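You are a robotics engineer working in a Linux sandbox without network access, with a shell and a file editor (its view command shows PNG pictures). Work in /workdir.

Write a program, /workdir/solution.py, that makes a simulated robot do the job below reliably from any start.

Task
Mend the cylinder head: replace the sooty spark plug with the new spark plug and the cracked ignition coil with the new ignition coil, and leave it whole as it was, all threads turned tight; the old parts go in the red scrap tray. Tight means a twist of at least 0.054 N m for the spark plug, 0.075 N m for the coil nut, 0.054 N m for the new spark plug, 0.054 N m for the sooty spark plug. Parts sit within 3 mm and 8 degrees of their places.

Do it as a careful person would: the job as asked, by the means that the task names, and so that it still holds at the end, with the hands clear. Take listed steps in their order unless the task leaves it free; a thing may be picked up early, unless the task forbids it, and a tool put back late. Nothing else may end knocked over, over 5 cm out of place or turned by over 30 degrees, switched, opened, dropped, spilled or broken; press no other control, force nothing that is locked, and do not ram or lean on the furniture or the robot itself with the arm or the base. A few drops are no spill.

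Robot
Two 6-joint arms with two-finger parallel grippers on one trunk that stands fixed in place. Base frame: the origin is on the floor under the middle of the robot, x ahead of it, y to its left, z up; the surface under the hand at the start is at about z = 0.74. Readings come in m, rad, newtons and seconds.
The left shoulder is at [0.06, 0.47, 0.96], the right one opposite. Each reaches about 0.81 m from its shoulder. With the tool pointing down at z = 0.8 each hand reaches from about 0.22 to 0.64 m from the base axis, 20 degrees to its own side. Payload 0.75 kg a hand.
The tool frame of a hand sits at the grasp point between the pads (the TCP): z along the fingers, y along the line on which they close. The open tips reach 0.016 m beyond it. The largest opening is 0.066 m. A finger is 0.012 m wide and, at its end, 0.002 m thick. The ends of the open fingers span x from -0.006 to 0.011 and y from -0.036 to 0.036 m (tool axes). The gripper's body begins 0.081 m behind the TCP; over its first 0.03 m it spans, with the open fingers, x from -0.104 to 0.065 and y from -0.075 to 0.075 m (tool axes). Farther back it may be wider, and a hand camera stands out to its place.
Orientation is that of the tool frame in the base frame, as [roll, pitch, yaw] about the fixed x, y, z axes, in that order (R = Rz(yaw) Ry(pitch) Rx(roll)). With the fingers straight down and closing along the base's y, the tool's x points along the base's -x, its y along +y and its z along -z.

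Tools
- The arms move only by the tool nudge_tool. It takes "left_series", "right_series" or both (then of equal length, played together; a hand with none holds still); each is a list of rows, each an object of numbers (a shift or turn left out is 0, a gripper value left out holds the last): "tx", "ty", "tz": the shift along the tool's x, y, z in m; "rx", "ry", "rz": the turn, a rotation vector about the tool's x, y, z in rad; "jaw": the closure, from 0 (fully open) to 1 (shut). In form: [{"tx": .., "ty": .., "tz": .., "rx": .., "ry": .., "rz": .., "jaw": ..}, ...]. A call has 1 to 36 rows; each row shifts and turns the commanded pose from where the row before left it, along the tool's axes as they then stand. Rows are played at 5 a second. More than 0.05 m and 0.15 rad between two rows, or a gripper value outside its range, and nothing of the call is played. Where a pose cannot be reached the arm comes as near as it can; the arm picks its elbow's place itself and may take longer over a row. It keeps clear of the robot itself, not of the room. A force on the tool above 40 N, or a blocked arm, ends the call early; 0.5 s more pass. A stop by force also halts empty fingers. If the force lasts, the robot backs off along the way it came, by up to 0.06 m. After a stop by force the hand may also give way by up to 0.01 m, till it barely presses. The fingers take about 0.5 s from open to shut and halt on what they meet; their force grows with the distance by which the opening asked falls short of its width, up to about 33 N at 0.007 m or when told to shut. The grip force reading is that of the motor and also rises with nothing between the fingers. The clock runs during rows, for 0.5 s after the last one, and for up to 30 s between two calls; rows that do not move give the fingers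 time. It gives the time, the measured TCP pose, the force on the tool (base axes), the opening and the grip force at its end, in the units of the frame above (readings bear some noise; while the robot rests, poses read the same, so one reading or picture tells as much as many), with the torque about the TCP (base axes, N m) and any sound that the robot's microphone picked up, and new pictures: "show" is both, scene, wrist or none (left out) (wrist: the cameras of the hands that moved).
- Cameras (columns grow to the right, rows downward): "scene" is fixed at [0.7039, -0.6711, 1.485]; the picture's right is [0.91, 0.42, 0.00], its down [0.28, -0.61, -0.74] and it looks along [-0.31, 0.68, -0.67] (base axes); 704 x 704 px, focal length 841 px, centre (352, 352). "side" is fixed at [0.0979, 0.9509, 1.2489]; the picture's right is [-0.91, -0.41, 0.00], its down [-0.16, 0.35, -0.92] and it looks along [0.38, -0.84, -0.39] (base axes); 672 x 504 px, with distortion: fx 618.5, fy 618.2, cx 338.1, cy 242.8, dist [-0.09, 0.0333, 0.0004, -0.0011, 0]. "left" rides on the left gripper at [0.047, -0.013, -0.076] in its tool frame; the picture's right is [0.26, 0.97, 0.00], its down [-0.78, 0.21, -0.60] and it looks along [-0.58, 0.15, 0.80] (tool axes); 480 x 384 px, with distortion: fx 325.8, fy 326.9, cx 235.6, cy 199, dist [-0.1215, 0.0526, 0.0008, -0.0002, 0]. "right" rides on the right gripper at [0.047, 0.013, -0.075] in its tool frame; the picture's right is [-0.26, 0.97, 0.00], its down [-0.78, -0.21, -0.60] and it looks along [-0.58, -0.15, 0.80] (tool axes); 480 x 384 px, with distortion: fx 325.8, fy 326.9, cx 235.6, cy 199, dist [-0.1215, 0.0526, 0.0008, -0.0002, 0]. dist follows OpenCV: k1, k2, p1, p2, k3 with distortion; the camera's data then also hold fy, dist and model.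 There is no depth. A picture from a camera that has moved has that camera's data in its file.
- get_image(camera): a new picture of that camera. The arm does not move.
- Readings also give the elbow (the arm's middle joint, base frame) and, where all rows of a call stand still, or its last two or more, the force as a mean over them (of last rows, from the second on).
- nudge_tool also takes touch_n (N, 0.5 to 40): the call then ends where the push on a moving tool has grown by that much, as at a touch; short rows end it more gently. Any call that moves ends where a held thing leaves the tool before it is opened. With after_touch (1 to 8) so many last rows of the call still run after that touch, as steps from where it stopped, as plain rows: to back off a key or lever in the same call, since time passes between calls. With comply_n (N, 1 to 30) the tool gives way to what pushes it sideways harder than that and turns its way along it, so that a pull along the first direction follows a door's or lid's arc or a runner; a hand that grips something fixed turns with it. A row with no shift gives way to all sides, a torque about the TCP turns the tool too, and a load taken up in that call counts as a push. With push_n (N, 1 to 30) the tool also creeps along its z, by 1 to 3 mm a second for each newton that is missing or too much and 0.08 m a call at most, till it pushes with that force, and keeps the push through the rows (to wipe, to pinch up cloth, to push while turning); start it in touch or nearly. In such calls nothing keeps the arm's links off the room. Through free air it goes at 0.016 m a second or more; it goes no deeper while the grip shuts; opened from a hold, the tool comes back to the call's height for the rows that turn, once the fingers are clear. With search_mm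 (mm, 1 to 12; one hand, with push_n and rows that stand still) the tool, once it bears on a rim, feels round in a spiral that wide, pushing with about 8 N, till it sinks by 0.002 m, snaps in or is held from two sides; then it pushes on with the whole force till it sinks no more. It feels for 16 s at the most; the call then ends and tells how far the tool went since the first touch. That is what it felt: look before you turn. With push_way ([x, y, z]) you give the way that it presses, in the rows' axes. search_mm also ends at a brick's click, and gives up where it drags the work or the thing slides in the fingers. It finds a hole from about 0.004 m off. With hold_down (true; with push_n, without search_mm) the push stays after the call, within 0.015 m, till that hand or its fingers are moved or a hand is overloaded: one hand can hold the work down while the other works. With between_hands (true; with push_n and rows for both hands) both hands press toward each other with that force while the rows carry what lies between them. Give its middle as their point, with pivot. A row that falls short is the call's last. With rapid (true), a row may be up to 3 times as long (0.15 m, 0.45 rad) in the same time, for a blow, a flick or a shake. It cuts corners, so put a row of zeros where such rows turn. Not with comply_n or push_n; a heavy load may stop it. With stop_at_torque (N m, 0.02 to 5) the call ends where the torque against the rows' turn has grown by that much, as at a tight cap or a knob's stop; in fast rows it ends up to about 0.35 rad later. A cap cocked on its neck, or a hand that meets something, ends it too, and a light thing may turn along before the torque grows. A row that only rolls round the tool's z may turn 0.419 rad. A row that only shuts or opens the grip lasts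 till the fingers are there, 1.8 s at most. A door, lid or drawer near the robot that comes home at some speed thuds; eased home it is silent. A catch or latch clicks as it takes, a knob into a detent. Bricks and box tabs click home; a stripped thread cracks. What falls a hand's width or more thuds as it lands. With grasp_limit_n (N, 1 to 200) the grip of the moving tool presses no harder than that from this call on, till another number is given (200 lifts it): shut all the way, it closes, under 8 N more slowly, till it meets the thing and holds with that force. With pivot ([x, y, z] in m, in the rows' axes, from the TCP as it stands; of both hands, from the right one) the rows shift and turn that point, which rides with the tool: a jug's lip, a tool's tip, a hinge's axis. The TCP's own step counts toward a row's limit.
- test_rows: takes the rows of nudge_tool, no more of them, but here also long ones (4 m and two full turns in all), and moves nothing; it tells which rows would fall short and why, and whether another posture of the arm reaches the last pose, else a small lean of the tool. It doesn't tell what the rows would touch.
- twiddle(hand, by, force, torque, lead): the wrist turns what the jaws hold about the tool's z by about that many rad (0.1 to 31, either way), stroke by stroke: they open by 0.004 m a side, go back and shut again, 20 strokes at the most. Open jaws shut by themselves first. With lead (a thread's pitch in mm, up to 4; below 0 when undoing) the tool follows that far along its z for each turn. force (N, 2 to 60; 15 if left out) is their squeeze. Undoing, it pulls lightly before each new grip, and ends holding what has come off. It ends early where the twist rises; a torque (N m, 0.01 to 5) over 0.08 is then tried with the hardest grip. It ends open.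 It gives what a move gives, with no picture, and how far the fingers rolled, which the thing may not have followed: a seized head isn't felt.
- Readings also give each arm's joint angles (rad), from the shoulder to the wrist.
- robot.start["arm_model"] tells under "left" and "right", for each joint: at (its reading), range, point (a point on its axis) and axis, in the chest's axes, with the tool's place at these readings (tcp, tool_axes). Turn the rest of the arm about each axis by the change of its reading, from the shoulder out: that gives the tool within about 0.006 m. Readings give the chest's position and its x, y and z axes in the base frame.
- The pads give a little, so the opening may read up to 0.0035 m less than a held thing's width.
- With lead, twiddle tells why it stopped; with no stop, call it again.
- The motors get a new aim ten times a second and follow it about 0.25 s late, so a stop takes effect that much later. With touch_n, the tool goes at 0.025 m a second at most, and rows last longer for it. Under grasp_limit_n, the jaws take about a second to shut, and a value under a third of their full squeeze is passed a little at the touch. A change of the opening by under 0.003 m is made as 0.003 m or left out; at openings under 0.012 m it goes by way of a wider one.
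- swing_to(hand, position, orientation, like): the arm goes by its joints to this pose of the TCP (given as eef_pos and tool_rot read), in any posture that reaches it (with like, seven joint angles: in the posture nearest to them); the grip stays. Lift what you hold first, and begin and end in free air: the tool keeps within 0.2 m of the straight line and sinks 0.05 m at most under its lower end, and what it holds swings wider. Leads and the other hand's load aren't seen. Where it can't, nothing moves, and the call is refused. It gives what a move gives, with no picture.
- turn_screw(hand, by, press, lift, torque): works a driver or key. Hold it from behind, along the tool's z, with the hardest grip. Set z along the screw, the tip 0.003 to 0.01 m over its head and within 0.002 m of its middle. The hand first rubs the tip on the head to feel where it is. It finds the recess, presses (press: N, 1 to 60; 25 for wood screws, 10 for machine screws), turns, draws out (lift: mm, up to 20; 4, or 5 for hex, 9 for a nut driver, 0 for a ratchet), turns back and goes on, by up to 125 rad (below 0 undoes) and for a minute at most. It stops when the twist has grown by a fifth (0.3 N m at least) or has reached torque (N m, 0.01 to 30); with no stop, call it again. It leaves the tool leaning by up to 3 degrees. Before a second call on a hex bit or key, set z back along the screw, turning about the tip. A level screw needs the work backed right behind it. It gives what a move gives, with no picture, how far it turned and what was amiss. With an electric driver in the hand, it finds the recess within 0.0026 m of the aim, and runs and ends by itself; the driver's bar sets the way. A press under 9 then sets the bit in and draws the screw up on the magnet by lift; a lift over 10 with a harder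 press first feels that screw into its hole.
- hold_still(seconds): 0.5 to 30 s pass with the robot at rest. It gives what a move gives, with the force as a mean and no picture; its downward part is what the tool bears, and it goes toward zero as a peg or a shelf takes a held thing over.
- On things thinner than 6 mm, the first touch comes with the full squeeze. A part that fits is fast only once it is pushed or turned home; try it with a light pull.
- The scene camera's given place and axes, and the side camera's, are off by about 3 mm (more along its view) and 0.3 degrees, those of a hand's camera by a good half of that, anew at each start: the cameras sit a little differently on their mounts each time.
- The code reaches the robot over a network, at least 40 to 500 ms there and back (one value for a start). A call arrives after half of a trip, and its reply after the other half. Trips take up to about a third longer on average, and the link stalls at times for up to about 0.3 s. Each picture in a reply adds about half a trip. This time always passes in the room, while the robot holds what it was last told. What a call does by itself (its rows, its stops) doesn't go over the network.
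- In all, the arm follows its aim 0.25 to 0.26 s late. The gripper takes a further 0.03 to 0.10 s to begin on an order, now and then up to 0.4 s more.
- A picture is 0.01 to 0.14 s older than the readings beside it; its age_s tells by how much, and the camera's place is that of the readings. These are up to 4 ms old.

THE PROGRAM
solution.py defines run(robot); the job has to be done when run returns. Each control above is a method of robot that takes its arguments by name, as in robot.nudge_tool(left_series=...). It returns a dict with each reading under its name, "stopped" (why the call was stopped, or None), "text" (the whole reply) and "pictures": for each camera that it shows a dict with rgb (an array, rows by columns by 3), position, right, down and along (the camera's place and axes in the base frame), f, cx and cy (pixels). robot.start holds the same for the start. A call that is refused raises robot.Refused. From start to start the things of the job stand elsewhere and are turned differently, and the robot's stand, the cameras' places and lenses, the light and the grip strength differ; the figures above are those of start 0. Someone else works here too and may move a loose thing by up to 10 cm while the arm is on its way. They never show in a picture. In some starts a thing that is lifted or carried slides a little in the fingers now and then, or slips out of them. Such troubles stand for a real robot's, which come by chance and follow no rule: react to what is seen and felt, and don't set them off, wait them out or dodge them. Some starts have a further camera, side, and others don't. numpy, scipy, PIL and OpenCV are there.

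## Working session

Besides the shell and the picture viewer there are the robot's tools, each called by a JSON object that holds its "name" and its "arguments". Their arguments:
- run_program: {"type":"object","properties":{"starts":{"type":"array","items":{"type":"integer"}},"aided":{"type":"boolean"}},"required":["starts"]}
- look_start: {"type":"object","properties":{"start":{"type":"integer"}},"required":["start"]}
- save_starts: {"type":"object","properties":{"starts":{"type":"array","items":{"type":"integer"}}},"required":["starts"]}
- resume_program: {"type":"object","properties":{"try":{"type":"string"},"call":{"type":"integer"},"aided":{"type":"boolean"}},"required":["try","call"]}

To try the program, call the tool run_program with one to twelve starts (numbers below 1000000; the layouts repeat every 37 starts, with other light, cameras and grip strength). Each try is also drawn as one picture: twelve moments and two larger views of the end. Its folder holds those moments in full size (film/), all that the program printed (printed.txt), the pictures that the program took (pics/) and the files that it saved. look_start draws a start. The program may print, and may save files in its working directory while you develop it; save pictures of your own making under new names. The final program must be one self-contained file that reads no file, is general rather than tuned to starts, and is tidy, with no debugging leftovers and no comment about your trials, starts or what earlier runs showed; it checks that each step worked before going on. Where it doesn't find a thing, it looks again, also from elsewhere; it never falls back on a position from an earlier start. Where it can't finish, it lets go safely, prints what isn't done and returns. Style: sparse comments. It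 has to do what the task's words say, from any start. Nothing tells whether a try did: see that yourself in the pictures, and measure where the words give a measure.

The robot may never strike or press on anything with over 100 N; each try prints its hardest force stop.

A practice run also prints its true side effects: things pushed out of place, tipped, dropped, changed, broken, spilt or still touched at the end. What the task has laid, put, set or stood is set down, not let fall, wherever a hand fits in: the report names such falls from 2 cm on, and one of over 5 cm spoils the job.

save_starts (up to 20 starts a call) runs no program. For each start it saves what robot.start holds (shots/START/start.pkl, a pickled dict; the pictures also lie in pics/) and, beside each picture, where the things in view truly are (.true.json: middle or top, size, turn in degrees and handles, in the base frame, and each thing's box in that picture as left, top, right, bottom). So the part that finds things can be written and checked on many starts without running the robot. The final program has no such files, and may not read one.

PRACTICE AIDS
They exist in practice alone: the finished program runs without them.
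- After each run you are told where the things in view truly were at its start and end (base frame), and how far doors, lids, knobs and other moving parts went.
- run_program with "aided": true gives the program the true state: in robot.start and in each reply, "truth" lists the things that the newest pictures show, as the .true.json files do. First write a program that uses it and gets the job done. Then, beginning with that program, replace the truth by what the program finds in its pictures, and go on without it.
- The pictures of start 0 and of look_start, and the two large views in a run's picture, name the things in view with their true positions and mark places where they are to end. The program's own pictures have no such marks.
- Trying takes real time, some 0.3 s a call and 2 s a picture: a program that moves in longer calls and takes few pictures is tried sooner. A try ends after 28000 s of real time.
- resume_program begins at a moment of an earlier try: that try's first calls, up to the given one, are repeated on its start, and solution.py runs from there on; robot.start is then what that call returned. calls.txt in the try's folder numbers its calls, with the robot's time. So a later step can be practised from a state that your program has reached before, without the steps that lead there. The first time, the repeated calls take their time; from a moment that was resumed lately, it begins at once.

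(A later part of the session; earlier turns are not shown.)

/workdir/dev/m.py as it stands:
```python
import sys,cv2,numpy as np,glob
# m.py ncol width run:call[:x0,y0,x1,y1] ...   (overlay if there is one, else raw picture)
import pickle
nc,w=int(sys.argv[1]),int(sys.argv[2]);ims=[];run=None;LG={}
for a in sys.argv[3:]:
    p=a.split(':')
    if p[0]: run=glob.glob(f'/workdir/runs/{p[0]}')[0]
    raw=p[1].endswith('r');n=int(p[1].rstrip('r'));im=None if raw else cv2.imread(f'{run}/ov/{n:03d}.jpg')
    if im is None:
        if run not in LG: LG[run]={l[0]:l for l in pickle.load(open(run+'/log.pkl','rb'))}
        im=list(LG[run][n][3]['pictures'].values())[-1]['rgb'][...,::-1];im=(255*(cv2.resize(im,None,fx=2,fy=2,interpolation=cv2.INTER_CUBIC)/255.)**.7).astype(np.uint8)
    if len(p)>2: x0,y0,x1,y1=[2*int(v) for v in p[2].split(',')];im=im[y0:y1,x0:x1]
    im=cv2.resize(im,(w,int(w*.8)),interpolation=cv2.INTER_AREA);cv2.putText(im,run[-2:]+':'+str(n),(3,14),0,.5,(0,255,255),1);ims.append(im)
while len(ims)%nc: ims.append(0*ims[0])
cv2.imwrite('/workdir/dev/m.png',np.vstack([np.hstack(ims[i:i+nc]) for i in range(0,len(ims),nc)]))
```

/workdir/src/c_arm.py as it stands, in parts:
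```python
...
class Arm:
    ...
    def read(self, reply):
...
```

{"name": "run_program", "arguments": {"starts": [10,23,26,35,2,18], "aided": true}}

```text
start 10: the program ran to its end; ended at 795 s after 303 calls; force stops 0; side effects: none; picture: runs/014_start10/film.png
truly, at the start (base frame, m): cylinder head middle [0.405, -0.155, 0.814], turned -90.0 degrees; spark plug middle [0.383, -0.073, 0.834], turned -90.0 degrees; ignition coil middle [0.378, -0.076, 0.871], turned -90.0 degrees; coil nut middle [0.352, -0.095, 0.886], turned -90.0 degrees; spark plug middle [0.383, -0.155, 0.834], turned -90.0 degrees; ignition coil middle [0.378, -0.158, 0.871], turned -90.0 degrees; coil nut middle [0.352, -0.177, 0.886], turned -90.0 degrees; new spark plug middle [0.394, -0.34, 0.781], turned -114.0 degrees; new ignition coil middle [0.362, -0.399, 0.778], turned -114.0 degrees; coil nut middle [0.352, -0.259, 0.886], turned -90.0 degrees; sooty spark plug middle [0.383, -0.237, 0.834], turned -90.0 degrees; cracked ignition coil middle [0.378, -0.24, 0.871], turned -90.0 degrees; red scrap tray top [0.34, 0.125, 0.744], turned -90.0 degrees; red scrap tray middle [0.34, 0.125, 0.755], turned -90.0 degrees; spares block middle [0.379, -0.372, 0.754], turned -114.0 degrees; leaflet middle [0.637, 0.187, 0.873], turned -80.0 degrees
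truly, at the end (base frame, m): cylinder head middle [0.405, -0.155, 0.814], turned -90.0 degrees; spark plug middle [0.383, -0.073, 0.834], turned -90.0 degrees; ignition coil middle [0.378, -0.076, 0.871], turned -90.0 degrees; coil nut middle [0.352, -0.095, 0.886], turned -90.0 degrees; spark plug middle [0.383, -0.155, 0.834], turned -90.0 degrees; ignition coil middle [0.378, -0.158, 0.871], turned -90.0 degrees; coil nut middle [0.352, -0.177, 0.886], turned -90.0 degrees; new spark plug middle [0.383, -0.237, 0.834], turned -66.0 degrees; new ignition coil middle [0.378, -0.24, 0.871], turned -89.0 degrees; coil nut middle [0.352, -0.259, 0.886], turned -2.0 degrees; sooty spark plug middle [0.342, 0.091, 0.751], turned 45.0 degrees; cracked ignition coil middle [0.352, 0.15, 0.76], turned -141.0 degrees; red scrap tray top [0.34, 0.125, 0.744], turned -90.0 degrees; spares block middle [0.377, -0.373, 0.754], turned -114.0 degrees; red scrap tray middle [0.34, 0.125, 0.755], turned -90.0 degrees; leaflet middle [0.637, 0.187, 0.873], turned -80.0 degrees

start 23: the program ran to its end; ended at 750 s after 316 calls; force stops 0; side effects: none; picture: runs/014_start23/film.png
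truly, at the start (base frame, m): cylinder head middle [0.505, -0.055, 0.814], turned -90.0 degrees; spark plug middle [0.483, 0.027, 0.834], turned -90.0 degrees; ignition coil middle [0.478, 0.024, 0.871], turned -90.0 degrees; coil nut middle [0.452, 0.005, 0.886], turned -90.0 degrees; spark plug middle [0.483, -0.055, 0.834], turned -90.0 degrees; ignition coil middle [0.478, -0.058, 0.871], turned -90.0 degrees; coil nut middle [0.452, -0.077, 0.886], turned -90.0 degrees; new spark plug middle [0.331, -0.17, 0.781], turned -98.0 degrees; new ignition coil middle [0.317, -0.235, 0.778], turned -98.0 degrees; coil nut middle [0.452, -0.159, 0.886], turned -90.0 degrees; sooty spark plug middle [0.483, -0.137, 0.834], turned -90.0 degrees; cracked ignition coil middle [0.478, -0.14, 0.871], turned -90.0 degrees; red scrap tray top [0.44, 0.225, 0.744], turned -90.0 degrees; red scrap tray middle [0.44, 0.225, 0.755], turned -90.0 degrees; spares block middle [0.326, -0.206, 0.754], turned -98.0 degrees; leaflet middle [0.691, 0.271, 0.873], turned -75.0 degrees
truly, at the end (base frame, m): cylinder head middle [0.505, -0.055, 0.814], turned -90.0 degrees; spark plug middle [0.483, 0.027, 0.834], turned -90.0 degrees; ignition coil middle [0.478, 0.024, 0.871], turned -90.0 degrees; coil nut middle [0.452, 0.005, 0.886], turned -90.0 degrees; spark plug middle [0.483, -0.055, 0.834], turned -90.0 degrees; ignition coil middle [0.478, -0.058, 0.871], turned -90.0 degrees; coil nut middle [0.452, -0.077, 0.886], turned -90.0 degrees; new spark plug middle [0.483, -0.137, 0.834], turned -55.0 degrees; new ignition coil middle [0.478, -0.14, 0.871], turned -90.0 degrees; coil nut middle [0.452, -0.159, 0.886], turned -20.0 degrees; sooty spark plug middle [0.443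, 0.189, 0.751], turned 39.0 degrees; cracked ignition coil middle [0.468, 0.255, 0.762], turned -94.0 degrees; red scrap tray top [0.44, 0.225, 0.744], turned -90.0 degrees; spares block middle [0.324, -0.208, 0.754], turned -98.0 degrees; red scrap tray middle [0.44, 0.225, 0.755], turned -90.0 degrees; leaflet middle [0.691, 0.271, 0.873], turned -75.0 degrees

start 26: the program ran to its end; ended at 768 s after 325 calls; force stops 0; side effects: none; picture: runs/014_start26/film.png
truly, at the start (base frame, m): cylinder head middle [0.505, -0.155, 0.814], turned -90.0 degrees; spark plug middle [0.483, -0.073, 0.834], turned -90.0 degrees; ignition coil middle [0.478, -0.076, 0.871], turned -90.0 degrees; coil nut middle [0.452, -0.095, 0.886], turned -90.0 degrees; spark plug middle [0.483, -0.155, 0.834], turned -90.0 degrees; ignition coil middle [0.478, -0.158, 0.871], turned -90.0 degrees; coil nut middle [0.452, -0.177, 0.886], turned -90.0 degrees; new spark plug middle [0.358, -0.245, 0.781], turned -102.0 degrees; new ignition coil middle [0.34, -0.309, 0.778], turned -102.0 degrees; coil nut middle [0.452, -0.259, 0.886], turned -90.0 degrees; sooty spark plug middle [0.483, -0.237, 0.834], turned -90.0 degrees; cracked ignition coil middle [0.478, -0.24, 0.871], turned -90.0 degrees; red scrap tray top [0.44, 0.125, 0.744], turned -90.0 degrees; red scrap tray middle [0.44, 0.125, 0.755], turned -90.0 degrees; spares block middle [0.351, -0.28, 0.754], turned -102.0 degrees
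truly, at the end (base frame, m): cylinder head middle [0.505, -0.155, 0.814], turned -90.0 degrees; spark plug middle [0.483, -0.073, 0.834], turned -90.0 degrees; ignition coil middle [0.478, -0.076, 0.871], turned -90.0 degrees; coil nut middle [0.452, -0.095, 0.886], turned -90.0 degrees; spark plug middle [0.483, -0.155, 0.834], turned -90.0 degrees; ignition coil middle [0.478, -0.158, 0.871], turned -90.0 degrees; coil nut middle [0.452, -0.177, 0.886], turned -90.0 degrees; new spark plug middle [0.483, -0.237, 0.834], turned -74.0 degrees; new ignition coil middle [0.478, -0.24, 0.871], turned -89.0 degrees; coil nut middle [0.452, -0.259, 0.886], turned -2.0 degrees; sooty spark plug middle [0.447, 0.09, 0.751], turned 41.0 degrees; cracked ignition coil middle [0.451, 0.153, 0.76], turned -141.0 degrees; red scrap tray top [0.44, 0.125, 0.744], turned -90.0 degrees; spares block middle [0.348, -0.281, 0.754], turned -102.0 degrees; red scrap tray middle [0.44, 0.125, 0.755], turned -90.0 degrees; leaflet middle [0.688, 0.14, 0.873], turned -80.0 degrees

start 35: the program ran to its end; ended at 776 s after 348 calls; force stops 0; side effects: none; picture: runs/014_start35/film.png
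truly, at the start (base frame, m): cylinder head middle [0.455, -0.155, 0.814], turned -90.0 degrees; spark plug middle [0.433, -0.073, 0.834], turned -90.0 degrees; ignition coil middle [0.428, -0.076, 0.871], turned -90.0 degrees; coil nut middle [0.402, -0.095, 0.886], turned -90.0 degrees; spark plug middle [0.433, -0.155, 0.834], turned -90.0 degrees; ignition coil middle [0.428, -0.158, 0.871], turned -90.0 degrees; coil nut middle [0.402, -0.177, 0.886], turned -90.0 degrees; new spark plug middle [0.468, -0.419, 0.781], turned -83.0 degrees; new ignition coil middle [0.471, -0.486, 0.778], turned -83.0 degrees; coil nut middle [0.402, -0.259, 0.886], turned -90.0 degrees; sooty spark plug middle [0.433, -0.237, 0.834], turned -90.0 degrees; cracked ignition coil middle [0.428, -0.24, 0.871], turned -90.0 degrees; red scrap tray top [0.39, 0.125, 0.744], turned -90.0 degrees; red scrap tray middle [0.39, 0.125, 0.755], turned -90.0 degrees; spares block middle [0.472, -0.454, 0.754], turned -83.0 degrees
truly, at the end (base frame, m): cylinder head middle [0.455, -0.155, 0.814], turned -90.0 degrees; spark plug middle [0.433, -0.073, 0.834], turned -90.0 degrees; ignition coil middle [0.428, -0.076, 0.871], turned -90.0 degrees; coil nut middle [0.402, -0.095, 0.886], turned -90.0 degrees; spark plug middle [0.433, -0.155, 0.834], turned -90.0 degrees; ignition coil middle [0.428, -0.158, 0.871], turned -90.0 degrees; coil nut middle [0.402, -0.177, 0.886], turned -90.0 degrees; new spark plug middle [0.433, -0.237, 0.834], turned -46.0 degrees; new ignition coil middle [0.428, -0.24, 0.871], turned -90.0 degrees; coil nut middle [0.402, -0.259, 0.886], turned -2.0 degrees; sooty spark plug middle [0.413, 0.081, 0.751], turned 40.0 degrees; cracked ignition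 coil middle [0.421, 0.159, 0.762], turned -92.0 degrees; red scrap tray top [0.393, 0.123, 0.744], turned -90.0 degrees; red scrap tray middle [0.393, 0.123, 0.755], turned -90.0 degrees; spares block middle [0.471, -0.454, 0.754], turned -83.0 degrees; leaflet middle [0.664, 0.193, 0.873], turned -98.0 degrees

start 2: the program ran to its end; ended at 715 s after 309 calls; force stops 0; side effects: none; picture: runs/014_start2/film.png
truly, at the start (base frame, m): cylinder head middle [0.455, -0.005, 0.814], turned -90.0 degrees; spark plug middle [0.433, 0.077, 0.834], turned -90.0 degrees; ignition coil middle [0.428, 0.074, 0.871], turned -90.0 degrees; coil nut middle [0.402, 0.055, 0.886], turned -90.0 degrees; spark plug middle [0.433, -0.005, 0.834], turned -90.0 degrees; ignition coil middle [0.428, -0.008, 0.871], turned -90.0 degrees; coil nut middle [0.402, -0.027, 0.886], turned -90.0 degrees; new spark plug middle [0.286, -0.17, 0.781], turned -81.0 degrees; new ignition coil middle [0.292, -0.236, 0.778], turned -81.0 degrees; coil nut middle [0.402, -0.109, 0.886], turned -90.0 degrees; sooty spark plug middle [0.433, -0.087, 0.834], turned -90.0 degrees; cracked ignition coil middle [0.428, -0.09, 0.871], turned -90.0 degrees; red scrap tray top [0.39, 0.275, 0.744], turned -90.0 degrees; spares block middle [0.292, -0.205, 0.754], turned -81.0 degrees; red scrap tray middle [0.39, 0.275, 0.755], turned -90.0 degrees; leaflet middle [0.654, 0.193, 0.873], turned -81.0 degrees
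truly, at the end (base frame, m): cylinder head middle [0.455, -0.005, 0.814], turned -90.0 degrees; spark plug middle [0.433, 0.077, 0.834], turned -90.0 degrees; ignition coil middle [0.428, 0.074, 0.871], turned -90.0 degrees; coil nut middle [0.402, 0.055, 0.886], turned -90.0 degrees; spark plug middle [0.433, -0.005, 0.834], turned -90.0 degrees; ignition coil middle [0.428, -0.008, 0.871], turned -90.0 degrees; coil nut middle [0.402, -0.027, 0.886], turned -90.0 degrees; new spark plug middle [0.433, -0.087, 0.834], turned -33.0 degrees; new ignition coil middle [0.428, -0.09, 0.871], turned -89.0 degrees; coil nut middle [0.402, -0.109, 0.886], turned -2.0 degrees; sooty spark plug middle [0.388, 0.242, 0.751], turned 37.0 degrees; cracked ignition coil middle [0.393, 0.312, 0.76], turned -140.0 degrees; red scrap tray top [0.39, 0.275, 0.744], turned -90.0 degrees; spares block middle [0.291, -0.207, 0.754], turned -81.0 degrees; red scrap tray middle [0.39, 0.275, 0.755], turned -90.0 degrees; leaflet middle [0.654, 0.193, 0.873], turned -81.0 degrees

start 18: the program ran to its end; ended at 499 s after 201 calls; force stops 0; side effects: none; picture: runs/014_start18/film.png
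truly, at the start (base frame, m): cylinder head middle [0.455, -0.005, 0.814], turned -90.0 degrees; spark plug middle [0.433, 0.077, 0.834], turned -90.0 degrees; ignition coil middle [0.428, 0.074, 0.871], turned -90.0 degrees; coil nut middle [0.402, 0.055, 0.886], turned -90.0 degrees; spark plug middle [0.433, -0.005, 0.834], turned -90.0 degrees; ignition coil middle [0.428, -0.008, 0.871], turned -90.0 degrees; coil nut middle [0.402, -0.027, 0.886], turned -90.0 degrees; new spark plug middle [0.31, -0.142, 0.781], turned -58.0 degrees; new ignition coil middle [0.341, -0.201, 0.778], turned -58.0 degrees; coil nut middle [0.402, -0.109, 0.886], turned -90.0 degrees; sooty spark plug middle [0.433, -0.087, 0.834], turned -90.0 degrees; cracked ignition coil middle [0.428, -0.09, 0.871], turned -90.0 degrees; red scrap tray top [0.39, 0.275, 0.744], turned -90.0 degrees; spares block middle [0.329, -0.172, 0.754], turned -58.0 degrees; red scrap tray middle [0.39, 0.275, 0.755], turned -90.0 degrees; leaflet middle [0.683, 0.232, 0.873], turned -93.0 degrees
truly, at the end (base frame, m): cylinder head middle [0.455, -0.005, 0.814], turned -90.0 degrees; spark plug middle [0.433, 0.077, 0.834], turned -90.0 degrees; ignition coil middle [0.428, 0.074, 0.871], turned -90.0 degrees; coil nut middle [0.402, 0.055, 0.886], turned -90.0 degrees; spark plug middle [0.433, -0.005, 0.834], turned -90.0 degrees; ignition coil middle [0.428, -0.008, 0.871], turned -90.0 degrees; coil nut middle [0.402, -0.027, 0.886], turned -90.0 degrees; new spark plug middle [0.433, -0.087, 0.834], turned 0.0 degrees; new ignition coil middle [0.421, -0.189, 0.773], turned -120.0 degrees; coil nut middle [0.481, -0.243, 0.745], turned 59.0 degrees; sooty spark plug middle [0.392,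 0.238, 0.751], turned 39.0 degrees; cracked ignition coil middle [0.394, 0.31, 0.76], turned -140.0 degrees; red scrap tray top [0.39, 0.275, 0.744], turned -90.0 degrees; spares block middle [0.328, -0.174, 0.754], turned -58.0 degrees; red scrap tray middle [0.39, 0.275, 0.755], turned -90.0 degrees; leaflet middle [0.683, 0.232, 0.873], turned -93.0 degrees
the new ignition coil slipped out of the fingers
```

```bash
cd /workdir; for s in 10 23 26 35 2; do echo "== $s"; awk '/CHECKPOINT g/{printf "\nplug: "} /CHECKPOINT i/{printf "\nnut: "} /CHECKPOINT j/{printf "\nover: "} /wind_back/{printf "| "} /twisting/{printf "%s/%s ", $2, $3}' runs/014_start$s/trace.txt | sed 's/0\.\([0-9]\)/.\1/g' | tail -3; echo; grep -h "heard\|stopped\|reach" runs/014_start$s/trace.txt | grep -v reach_for | cut -c1-150; done
```

```text
== 10
plug: | | | | | | | | | | | | -.059/-.02 .086/.00 .158/.13 .135/.11 
nut: | | | | | | | | | | | | | | | | | | | | | | | | | .020/.03 .028/.04 .064/.02 .197/.17 .166/.14 
over: | .155/.13 .202/.14 .411/.33 .423/.35 .435/.38 .319/.27 .384/.24 .121/.09 .080/.05 .096/.09 .195/.15 .195/.17 .016/-.04 .061/-.04 | | -.195/-.14 -.220/-.13 -.154/-.10 -.099/-.09 -.094/-.04 -.123/-.04 -.080/-.07 -.093/-.06 -.098/-.04 -.093/-.01 -.090/-.03 -.132/-.01 -.110/-.06 -.080/-.02 
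#70 224s R pull_coil  10r g29.4 F[-1  0 -2] T0.0 heard: pop CIC<-6,-4,154 y-90 t0>
#204 568s R push_coil  5r g29.4 F[ 5  3 27] T0.03 heard: snap NIC<-5,-3,131 y-89 t0>
#283 768s R   2r g0.0 F[-2 -1  5] T-0.04 z161.0 r0.59 stopped in row 2 (right hand): the held thing left the tool; the commanded pose is now the
== 23
plug: | | | | | | | | | .050/.03 .070/.04 .203/.16 .163/.07 
nut: | | | | | | | | | | | | | | | | | | .030/.02 -.022/.03 -.043/.08 .052/.05 | .162/.10 .155/.13 
over: | | | -.054/.00 -.108/-.10 -.014/.01 .144/.15 .178/.13 .354/.31 .299/.32 .324/.25 .316/.31 .268/.23 .060/-.04 .059/.02 .013/.03 .113/.07 | | | | -.222/-.15 -.210/-.13 -.224/-.14 -.233/-.13 -.153/-.06 -.182/-.05 -.112/.00 -.120/-.02 -.079/-.03 -.095/-.02 -.114/-.05 -.092/.00 -.131/-.03 -.119/-.06 
#69 206s R pull_coil  10r g29.4 F[-2 -2 -3] T0.02 heard: pop CIC<-5,-2,154 y-90 t0>
#212 538s R push_coil  5r g29.4 F[ 3  3 26] T0.03 heard: snap NIC<-5,-3,131 y-90 t0>
== 26
plug: | | | | | | | | | | | -.033/.03 .028/.06 .090/.09 .156/.17 
nut: | | | | | | | | | | | | | | | | | | | -.035/.02 -.040/.03 .092/.06 .148/.12 .138/.15 
over: | .149/.18 .203/.19 .415/.36 .365/.34 .354/.31 .285/.27 .275/.25 .103/.09 .073/.05 .022/.05 .202/.12 .197/.15 .201/.22 .154/.15 | | | | | -.230/-.10 -.212/-.14 -.164/-.12 -.205/-.11 -.118/-.11 -.090/-.02 -.072/-.05 -.099/-.02 -.121/-.04 -.105/-.01 -.144/-.04 -.150/-.03 -.101/-.05 -.117/-.04 
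#87 233s R pull_coil  10r g29.2 F[ 2  0 -2] T0.0 heard: pop CIC<-5,-3,152 y-90 t0>
#212 530s R push_coil  5r g29.2 F[ 7  3 25] T-0.01 heard: snap NIC<-5,-3,131 y-89 t0>
== 35
plug: | | | | | | | | | | | | | | | .053/.04 .003/.02 .120/.13 .117/.09 
nut: | | | | | | | | | | | | | | | | | .003/.05 .012/.02 .036/.02 .130/.13 .059/.16 | | .358/.33 .445/.34 
over: | -.059/-.02 .094/.14 .263/.29 .395/.35 .371/.35 .344/.26 .328/.28 .093/.14 .044/.03 .026/.09 .122/.11 .218/.17 .257/.22 .092/.11 | | | | | | -.292/-.15 -.222/-.13 -.198/-.12 -.195/-.11 -.172/-.08 -.177/-.04 -.149/-.02 -.166/-.01 -.185/-.04 -.165/-.04 -.064/.03 -.145/-.05 -.156/-.02 -.158/-.02 
#79 212s R pull_coil  10r g29.4 F[ 0  0 -1] T0.01 heard: pop CIC<-6,-3,154 y-90 t0>
#225 534s R push_coil  5r g29.4 F[ 6  3 28] T-0.03 heard: snap NIC<-5,-3,131 y-89 t0>
== 2
plug: | | | | | | | | | | | | | | | | | | -.006/.03 .008/.03 .037/.03 .068/.08 .142/.14 
nut: | | | | | | | | | | | | .058/.03 .041/.02 .091/.08 .143/.15 .204/.12 
over: | .130/.11 .226/.19 .402/.33 .391/.32 .303/.28 .307/.28 .282/.22 .007/.04 .055/.07 .038/.09 .155/.15 .109/.09 -.082/.05 -.031/.01 | | -.230/-.18 -.253/-.15 -.224/-.12 -.248/-.11 -.169/-.07 -.123/-.06 -.131/-.06 -.127/-.05 -.117/-.06 -.154/-.03 -.128/-.02 -.095/.03 -.134/-.04 -.139/-.06 
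#73 204s R pull_coil  10r g29.3 F[-2 -2 -3] T0.01 heard: pop CIC<-5,-3,154 y-90 t0>
#226 538s R push_coil  5r g29.3 F[ 2  2 27] T0.0 heard: snap NIC<-5,-3,131 y-89 t0>
#289 694s R   2r g0.0 F[-2 -2  5] T0.05 z162.0 r0.79 stopped in row 2 (right hand): the held thing left the tool; the commanded pose is now the
```

```bash
cd /workdir; sed -n '/CHECKPOINT h/,$p' runs/014_start18/trace.txt | cut -c1-200 | grep -v "^  File\|^    [a-z]*\.\|\^\^"
```

```text
CHECKPOINT h 191
#192 482s R fetch_spare  11r g66.0 F[1 1 0] T0.03
    at [ -88.3 -103.2  139.9] miss [-0.9  1.9  3.9] 1.0
    fit8 n270 q0.92 d [-1.5 -0.8 -0.9  0.2 -0.8  0.5]
#193 485s R reach_for  10r g54.1 F[0 2 0] T0.03
    at [ -86.5 -107.8   95.4] miss [ 2.1 -0.7  0.4] 0.2
    fit8 n328 q0.89 d [-0.1  0.6  0.2 -0.   0.   0.1]
#194 486s R reach_for  4r g54.1 F[2 0 0] T0.0
#195 488s R reach_for  4r g54.1 F[ 1  2 -1] T0.01
    trim 2 miss [ 0.3 -0.8  1.6] 0.1 band [ 1.  -4.5  8.2 -5.9 -4.3  2.2] [1.2 0.9 0.6 0.9 1.  0.6]
#196 490s R reach_for  8r g54.1 F[1 0 0] T0.02
    at [ -89.2 -107.2   65.4] miss [-0.2 -0.7  0.2] 0.1
#197 491s R reach_for  4r g54.1 F[ 1  2 -1] T0.03
    trim 1 miss [-0.2 -0.2  0.1] 0.2 band [ 1.3 -3.6  7.  -5.9 -4.1  3.1] [1.2 0.9 0.6 0.9 1.  0.6]
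#198 493s R fetch_spare  1r g29.2 F[0 0 0] T0.02 NIC<-92,-115,39 y-58 t0>
#199 495s R fetch_spare  9r g29.2 F[-1  0 -3] T0.01 NIC<-94,-117,81 y-58 t1> SB<-105,-87,14 y-58 t0>
    at [ -91.4 -109.4  108.1] miss [-2.1 -2.8 -2.3] 0.6
#200 498s R carry_over  16r g0.0 F[-1 -2  0] T0.03 heard: thud stopped in row 7 (right hand): the held thing left the tool; the commanded pose is now the NIC<-12,-102,33 y-120 t180>
Traceback (most recent call last):
<run_path>.Dropped: the new ignition coil slipped out of the fingers

#201 499s R   5r g0.0 F[-1  0 -1] T-0.02
```

```bash
cd /workdir; cat > dev/st.py <<'E'
import sys,re,glob,numpy as np
for d in sorted(glob.glob(f'/workdir/runs/{sys.argv[1]}_*')):
    t=open(d+'/trace.txt').read();print('==',d.split('/')[-1],' '.join(f'{a}:{b}' for a,b in re.findall(r'CHECKPOINT (\w+) (\d+)',t)))
    tr=re.findall(r'trim (\d) miss \[(.*?)\] ([\d.]+)',t);n=np.array([int(x[0]) for x in tr]);m=np.array([[float(v) for v in x[1].split()] for x in tr])
    print(' trims',np.bincount(n,minlength=7),'max miss',np.abs(m).max(0),'maxtilt',max(float(x[2]) for x in tr))
    print(' held',*[re.sub(r'\s+',' ',x).replace('[ ','[') for x in re.findall(r'in hand (.*)',t)],sep=' ; ')
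    print(' lowered',*re.findall(r'lowered (.*)',t))
    print(' gaps',*re.findall(r'strokes .* g([\d.]+)',t))
    print(' lifts',*[x.split()[-1] for x in re.findall(r'lifts .* F\[(.*?)\]',t)])
    print(' foot',*re.findall(r'footprint .* ([\d.]+)\n',t),' moved',*[x for x in re.findall(r'(?:SB|RST)<.*?>',t)][2:][:0])
E
python3 dev/st.py 014
```

```text
== 014_start10 a:18 b:56 c:62 d:71 e:92 f:124 g:142 h:188 i:207 j:266
 trims [17 23  3  8  2  0  1] max miss [1.  0.9 3.3] maxtilt 1.4
 held ; True [0.5 0.3 20.2] [-0.9 0.2] ; True [3.3 -0.1 -5.4] [-0.7 -0.3] ; False [-0.4 -0.3 68.5] [-0.2 0.1] ; True [1.3 -0.5 69.2] [-3.3 -0. ] ; True [1.1 -0.5 69.9] [-3.5 -0.2] ; True [3. 0.1 -5.7] [-0.9 0.4] ; True [2.6 0. -5.4] [-1.2 0.4] ; True [1.2 0.5 17. ] [1. -0.1] ; True [1.5 0.6 16.5] [0.8 -0. ]
 lowered 0.4 -3.1 -0.9 -3.1 -0.5 4.0
 gaps 11.9 12.2 12.2 11.9 11.9 12.2 11.9 11.9 11.9 11.9 8.9 8.9 8.9 8.9 8.9 8.9 8.9 8.9 8.9 8.9 8.9 8.9 13.5 12.2 11.9 11.9 11.9 12.2 12.2 12.2
 lifts -15 0 -2 -2 -16 0 -2 -2 -21 -7 -20 -6
 foot 1.23 0.81 0.39 0.69 0.44 0.59 0.42  moved
== 014_start18 a:18 b:65 c:71 d:77 e:95 f:127 g:145 h:191
 trims [13 15  6  0  2  0  1] max miss [0.8 1.2 2.7] maxtilt 1.2
 held ; True [2.3 0.6 15.8] [0.6 -0.2] ; True [3. -0.1 -6.2] [-0.5 -0.4] ; False [-0.7 0.3 67.9] [0.8 -0.3] ; True [0. -0.8 71.2] [-2.6 0.2] ; True [-0.2 -0.7 72.3] [-3. -0.1]
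 lowered 2.3 -1.9 -1.2 -4.1
 gaps 12.2 11.9 13.6 13.9 11.9 11.9 12.2 11.9 11.9 12.2 11.9 8.8 8.8 8.8 8.8 8.8 8.8 8.8 8.8 8.8 8.8 8.8 8.8
 lifts -11 -1 -13 1 -2 -2 -17 -2 -2 -2 -20 -8
 foot 0.94 1.27 0.39 0.68 0.42 0.73 0.42  moved
== 014_start2 a:18 b:61 c:67 d:74 e:92 f:135 g:153 h:207 i:229 j:268
 trims [28 12  5  1  4  4  1] max miss [0.7 1.1 3.3] maxtilt 1.4
 held ; True [1.6 0.3 19.4] [-1.4 0.2] ; True [3.4 -0.1 -4.9] [-0.6 -0.2] ; True [1. -0.1 65.7] [-1. 0.1] ; True [-0.2 -0.1 69.9] [-1.8 -0.3] ; True [-0.3 -0.1 71. ] [-2.2 -0.4] ; True [2.6 -0.1 -6.1] [-1. 0.1] ; True [2.4 -0.1 -6.1] [-1.3 0.2] ; True [2.4 -0.1 -6. ] [-1.3 0.2] ; True [1.2 0.4 15.6] [0.6 -0.1] ; True [0.9 0.4 15.8] [1.7 -0.1]
 lowered 1.5 -1.7 -0.2 -2.8 -0.3 3.9
 gaps 11.9 12.2 11.9 13.6 11.9 12.2 11.9 11.9 11.9 12.2 12.2 9.0 9.0 9.0 9.0 9.0 9.0 9.0 9.0 9.0 8.7 9.0 9.0 11.9 11.9 11.9 11.9 11.9 11.9 12.2 11.9
 lifts -12 0 -14 0 -2 -2 -19 -6 -2 -2 -14 -3 -18 2
 foot 0.85 1.26 0.48 0.68 0.47 0.74 0.44  moved
== 014_start23 a:18 b:57 c:63 d:70 e:85 f:120 g:138 h:188 i:215 j:271
 trims [22 13  8  6  1  3  2] max miss [0.9 0.8 3.8] maxtilt 1.4
 held ; True [0.6 0.2 20.3] [0.4 -0.1] ; True [4. -0.1 -5.8] [-0.1 -0.2] ; True [-0.8 0.1 70.1] [0.7 -0. ] ; True [0.5 -0.1 71.7] [-1.9 -0.4] ; True [0.8 0.1 73.2] [-3. -0.8] ; True [0.7 0.2 73.1] [-3. -0.9] ; True [2.7 -0.1 -5.5] [-0.8 -0. ] ; True [2.7 -0.1 -5.5] [-1. 0.] ; True [2.9 -0.1 -5.6] [-0.7 0.2] ; True [1.8 0.5 16.4] [-0.5 -0.2] ; True [1.4 0.4 16.7] [0.8 -0.3]
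 lowered -0.3 9.3 -1.3 -3.8 -0.6 4.6
 gaps 12.0 12.0 12.0 12.0 12.0 12.0 12.0 12.0 12.0 12.0 9.0 9.0 9.0 8.7 9.0 9.0 9.0 9.0 9.0 8.7 9.0 9.0 12.0 12.0 12.0 12.0 12.6 12.0 12.0 12.0
 lifts -16 1 -2 -2 -16 -7 -2 -2 -20 -5 -18 -3
 foot 1.23 1.21 0.39 0.63 0.41 0.70 0.34  moved
== 014_start26 a:18 b:73 c:79 d:88 e:105 f:137 g:155 h:197 i:215 j:285
 trims [20 20  8  4  4  1  0] max miss [1.2 1.  2.8] maxtilt 1.3
 held ; True [0.4 0.1 21. ] [-0.3 0.7] ; True [4.1 -0.1 -5. ] [-0.3 -0.5] ; False [-0.7 -0.4 68.1] [-0. 0.2] ; True [0. -0.5 71.5] [-2.4 -0.1] ; True [0. -0.5 72.8] [-3.1 -0.2] ; True [3. 0. -5.5] [-0.9 0.2] ; True [2.8 -0. -5.5] [-1.2 0.4] ; True [0.9 0.4 16.4] [0.5 0.1] ; True [1.2 0.6 15.7] [1.2 0.1] ; True [1.6 0.6 15.4] [2. 0.] ; True [1.9 0.7 15.1] [1.4 -0.1] ; True [2.9 0.7 13.6] [-5.1 -0. ] ; True [2.8 0.6 13.9] [-6.9 0.1]
 lowered -0.7 0.3 0.5 -4.3 -0.3 4.8 4.7 4.3
 gaps 12.2 12.1 12.1 12.1 12.2 13.8 12.1 12.2 12.1 12.1 12.1 9.0 8.8 9.0 9.0 8.8 9.0 8.8 8.8 8.8 9.0 8.8 8.8 12.1 12.1 12.1 12.1 12.1 12.1 12.1 12.1
 lifts -15 0 -17 0 -2 -2 -20 -6 -2 -2 -20 -1 -4 -2 -2 -2 -17 -5
 foot 1.17 1.14 0.40 0.65 0.41 0.56 0.42  moved
== 014_start35 a:18 b:65 c:71 d:80 e:98 f:130 g:148 h:196 i:228 j:303
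 trims [19 17  8  5  4  2  3] max miss [1.4 1.5 3.7] maxtilt 1.5
 held ; True [-1.2 0. 21.7] [0.1 0.8] ; True [2.9 -0.2 -5.1] [-0.2 -0.2] ; False [-0.4 0.2 67.5] [0.3 -0.4] ; True [-0.2 -0.9 69.7] [-1.6 0.3] ; True [0. -0.9 70.5] [-2.2 0.3] ; True [2.2 -0.1 -6.1] [-0.5 0.3] ; True [2.2 -0.1 -6.1] [-0.6 0.4] ; True [1.7 0.4 16.5] [-0.2 0.2] ; True [1.5 0.2 17. ] [0.2 0.1] ; False [1.5 0.2 17. ] [0.2 0.1] ; True [2.8 0.4 15.1] [-9.4 0.2] ; True [3. 0.5 14.7] [-9.3 0.2] ; True [2.5 0.3 15.5] [-9.7 0.3]
 lowered -2.6 13.7 -1.9 -2.0 -0.7 3.1 3.1 2.6
 gaps 11.9 13.6 13.6 12.3 12.3 12.3 12.3 11.9 11.9 11.9 11.9 9.1 8.8 9.1 9.1 8.8 9.1 8.8 8.8 8.8 9.1 8.8 8.8 11.9 11.9 11.9 11.9 11.9 11.9 11.9 11.9
 lifts -21 -2 -20 0 -2 -1 -19 2 -2 -3 -13 -7 -2 -1 -2 -1 -17 -11
 foot 1.03 1.01 0.64 0.44 0.73 0.39  moved
```

```bash
cd /workdir; for s in 10 26 35; do sed -n '/CHECKPOINT i/,/CHECKPOINT j/p' runs/014_start$s/trace.txt | grep -v "^    at\|band" | cut -c1-120 | awk '/start_thread|carry_over|fetch_nut|in hand|lifts/' | head -${n:-14}; echo; done; grep -B3 -A6 "lowered 13.7" runs/014_start35/trace.txt | cut -c1-160
```

```text
#208 576s R fetch_nut  13r g50.2 F[-1  1  0] T-0.02
#214 588s R fetch_nut  1r g11.9 F[0 0 0] T-0.07
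#215 590s R fetch_nut  6r g11.9 F[ 2  0 -1] T0.01 CN<61,-258,34 y60 t1>
#216 595s R carry_over  21r g11.9 F[1 1 0] T-0.02 CN<-29,-23,174 y126 t1>
    in hand True [ 1.2  0.5 17. ] [ 1.  -0.1]
#217 598s R carry_over  6r g11.9 F[1 1 0] T0.0 CN<-29,-21,158 y126 t1>
    in hand True [ 1.5  0.6 16.5] [ 0.8 -0. ]
#218 601s R carry_over  4r g11.9 F[ 0  1 -1] T-0.01 CN<-30,-21,158 y126 t1>
#219 603s R carry_over  4r g11.9 F[1 0 0] T0.01
#220 605s R carry_over  4r g11.9 F[ 0  0 -2] T0.0
#221 606s R carry_over  4r g11.9 F[0 1 0] T-0.02 CN<-29,-20,158 y126 t1>
#222 608s R start_thread  7r g11.9 F[-7 -5 21] T-0.01 CN<-31,-22,153 y126 t0>
#223 610s R start_thread  5r g11.9 F[ 1  1 22] T0.01
#224 612s R start_thread  4r g11.9 F[ 2  2 18] T0.0 z167.5 r0.54 CN<-31,-22,153 y65 t0>

#216 538s R fetch_nut  13r g50.3 F[-1 -1  0] T-0.01
#220 545s R fetch_nut  1r g12.1 F[-1  0  0] T-0.02
#221 547s R fetch_nut  5r g12.1 F[-1  0 -1] T-0.02 CN<1,-159,34 y60 t0>
#222 552s R carry_over  21r g12.1 F[1 1 0] T-0.01 CN<-29,-23,173 y126 t1>
    in hand True [ 0.9  0.4 16.4] [0.5 0.1]
#223 555s R carry_over  6r g12.1 F[-1  0 -1] T0.02 CN<-30,-21,157 y127 t1>
    in hand True [ 1.2  0.6 15.7] [1.2 0.1]
#224 558s R carry_over  4r g12.1 F[ 0  0 -1] T-0.02 CN<-29,-21,157 y126 t1>
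#225 560s R start_thread  7r g12.1 F[-3 -2 15] T0.02 CN<-28,-20,153 y127 t1>
#226 562s R start_thread  5r g12.1 F[ 1  1 21] T0.0
#227 563s R start_thread  4r g12.1 F[ 0 -2 20] T0.06 z168.0 r0.38 CN<-28,-22,153 y66 t2>
#228 565s R lifts  5r g12.1 F[ 0  0 -4] T0.0 CN<-29,-21,157 y66 t0>
#229 566s R lifts  5r g12.1 F[ 0  0 -2] T0.03 CN<-28,-23,161 y66 t0>
#230 568s R start_thread  3r g12.1 F[ 1  1 -2] T0.03 z178.3 r-0.70 CN<-27,-23,163 y128 t0>

#229 541s R fetch_nut  13r g50.4 F[0 0 0] T0.01
#235 551s R fetch_nut  1r g11.9 F[-1  0  0] T0.0 CN<-79,-158,5 y60 t0>
#236 553s R fetch_nut  6r g11.9 F[ 0  0 -1] T0.07 CN<-80,-159,33 y60 t0>
#237 558s R carry_over  22r g11.9 F[-3 -2 -1] T-0.02 CN<-32,-24,172 y127 t0>
    in hand True [ 1.7  0.4 16.5] [-0.2  0.2]
#238 561s R carry_over  5r g11.9 F[-1 -1 -2] T0.0 CN<-28,-22,156 y127 t0>
    in hand True [ 1.5  0.2 17. ] [0.2 0.1]
#239 564s R carry_over  4r g11.9 F[-1 -2 -1] T0.04 CN<-29,-22,157 y127 t0>
#240 565s R carry_over  4r g11.9 F[0 0 0] T0.01 CN<-29,-21,157 y127 t0>
#241 567s R carry_over  4r g11.9 F[-2  0 -1] T0.0 CN<-31,-20,157 y127 t0>
#242 568s R carry_over  4r g11.9 F[-1 -1  1] T0.01 CN<-30,-19,157 y127 t0>
#243 570s R carry_over  4r g11.9 F[-1  0 -1] T0.02 CN<-30,-20,158 y127 t0>
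#244 572s R start_thread  7r g11.9 F[-3 -1 17] T-0.02 CN<-27,-19,153 y127 t2>
#245 573s R start_thread  5r g11.9 F[ 1  1 21] T0.0 CN<-27,-18,153 y126 t3>

    at [-12.8 412.2  37.3] miss [-0.5  0.1  1.4] 0.5
#94 246s L discard  6r g17.5 F[-5  4 18] T0.07 CIC<-9,396,37 y-134 t87> RST<-40,360,15 y-90 t0>
    at [ -9.  408.2  35.6] miss [ 3.2 -3.9  9.7] 1.3
    lowered 13.7
#95 247s L discard  1r g17.5 F[-2  2  0] T0.01 CIC<-8,394,38 y-134 t87>
#96 248s L discard  1r g37.4 F[-1  1  0] T-0.01 CIC<-12,396,22 y-92 t73>
#97 251s L discard  12r g37.4 F[0 0 0] T0.0
    at [-82.8 429.8 259.5] miss [-0.4  0.1 -0.5] 0.6
#98 254s R discard  12r g66.1 F[-1  0  0] T-0.02
    at [-61.4 -29.2 248.4] miss [-1.4  0.8 -1.6] 0.2
```

```bash
cd /workdir; python3 dev/m.py 4 400 014_start10:216r:170,100,290,196 :217r:170,100,290,196 :217:170,100,290,196 014_start35:238r:170,100,290,196  014_start26:79r:170,80,290,176 :217r:170,80,290,176  014_start35:91r :92r; grep -n "^#\(7[0-9]\|21[67]\) " runs/014_start26/trace.txt | cut -c1-80;  grep "^#9[0-3] " -A2 runs/014_start35/trace.txt | cut -c1-120
```

```text
131:#70 195s R lifts  5r g12.1 F[ 0  0 -2] T-0.01 CN<-32,-22,155 y127 t1>
133:#71 197s R lifts  6r g12.1 F[ 1  0 -2] T0.02 CN<-32,-22,159 y127 t1>
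135:#72 199s R unscrew  5r g12.1 F[1 0 0] T-0.01 CN<-32,-22,171 y127 t1>
137:#73 201s R withdraw  6r g12.1 F[3 1 1] T-0.02 CN<-31,-22,199 y127 t1>
140:#74 205s R park_nut  17r g12.1 F[0 0 0] T-0.03 CN<1,-157,109 y61 t1>
143:#75 209s R park_nut  6r g12.1 F[-1 -1  0] T-0.03 CN<-1,-159,22 y61 t1>
152:#76 212s R park_nut  8r g12.1 F[-2  0  9] T-0.02 CN<2,-159,5 y60 t2>
155:#77 213s R park_nut  1r g12.1 F[-1 -1  4] T-0.03
156:#78 214s R park_nut  1r g35.0 F[1 0 0] T-0.04 CN<2,-159,5 y60 t0>
157:#79 216s R park_nut  4r g35.0 F[ 1 -1  0] T-0.01
460:#216 538s R fetch_nut  13r g50.3 F[-1 -1  0] T-0.01
463:#217 540s R reach_for  7r g35.4 F[0 0 0] T0.01
#90 235s R hand_over  6r g46.2 F[ 0 -1 -1] T-0.03
    at [-126.9  170.8  294.2] miss [ 0.6 -1.2  1.3] 0.3
#91 238s L discard  12r rapid=True g17.8 F[-1  1  0] T0.01 CIC<-78,411,218 y-138 t89>
    at [-77.9 422.9 218. ] miss [ 0.2  2.7 -2. ] 0.3
    footprint [-45.4 364.2   0. ] 0 0.64
#92 241s L discard  8r g17.8 F[ 2 -1 -1] T0.02 CIC<-43,398,92 y-137 t88>
    at [-43.9 410.3  91.9] miss [ 1.8 -3.8 -0. ] 0.8
    footprint [-42.4 379.7   0. ] -60 0.44
#93 244s L discard  7r g17.5 F[-2  2 -1] T0.01 CIC<-12,400,38 y-137 t88>
    at [-12.8 412.2  37.3] miss [-0.5  0.1  1.4] 0.5
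#94 246s L discard  6r g17.5 F[-5  4 18] T0.07 CIC<-9,396,37 y-134 t87> RST<-40,360,15 y-90 t0>
```

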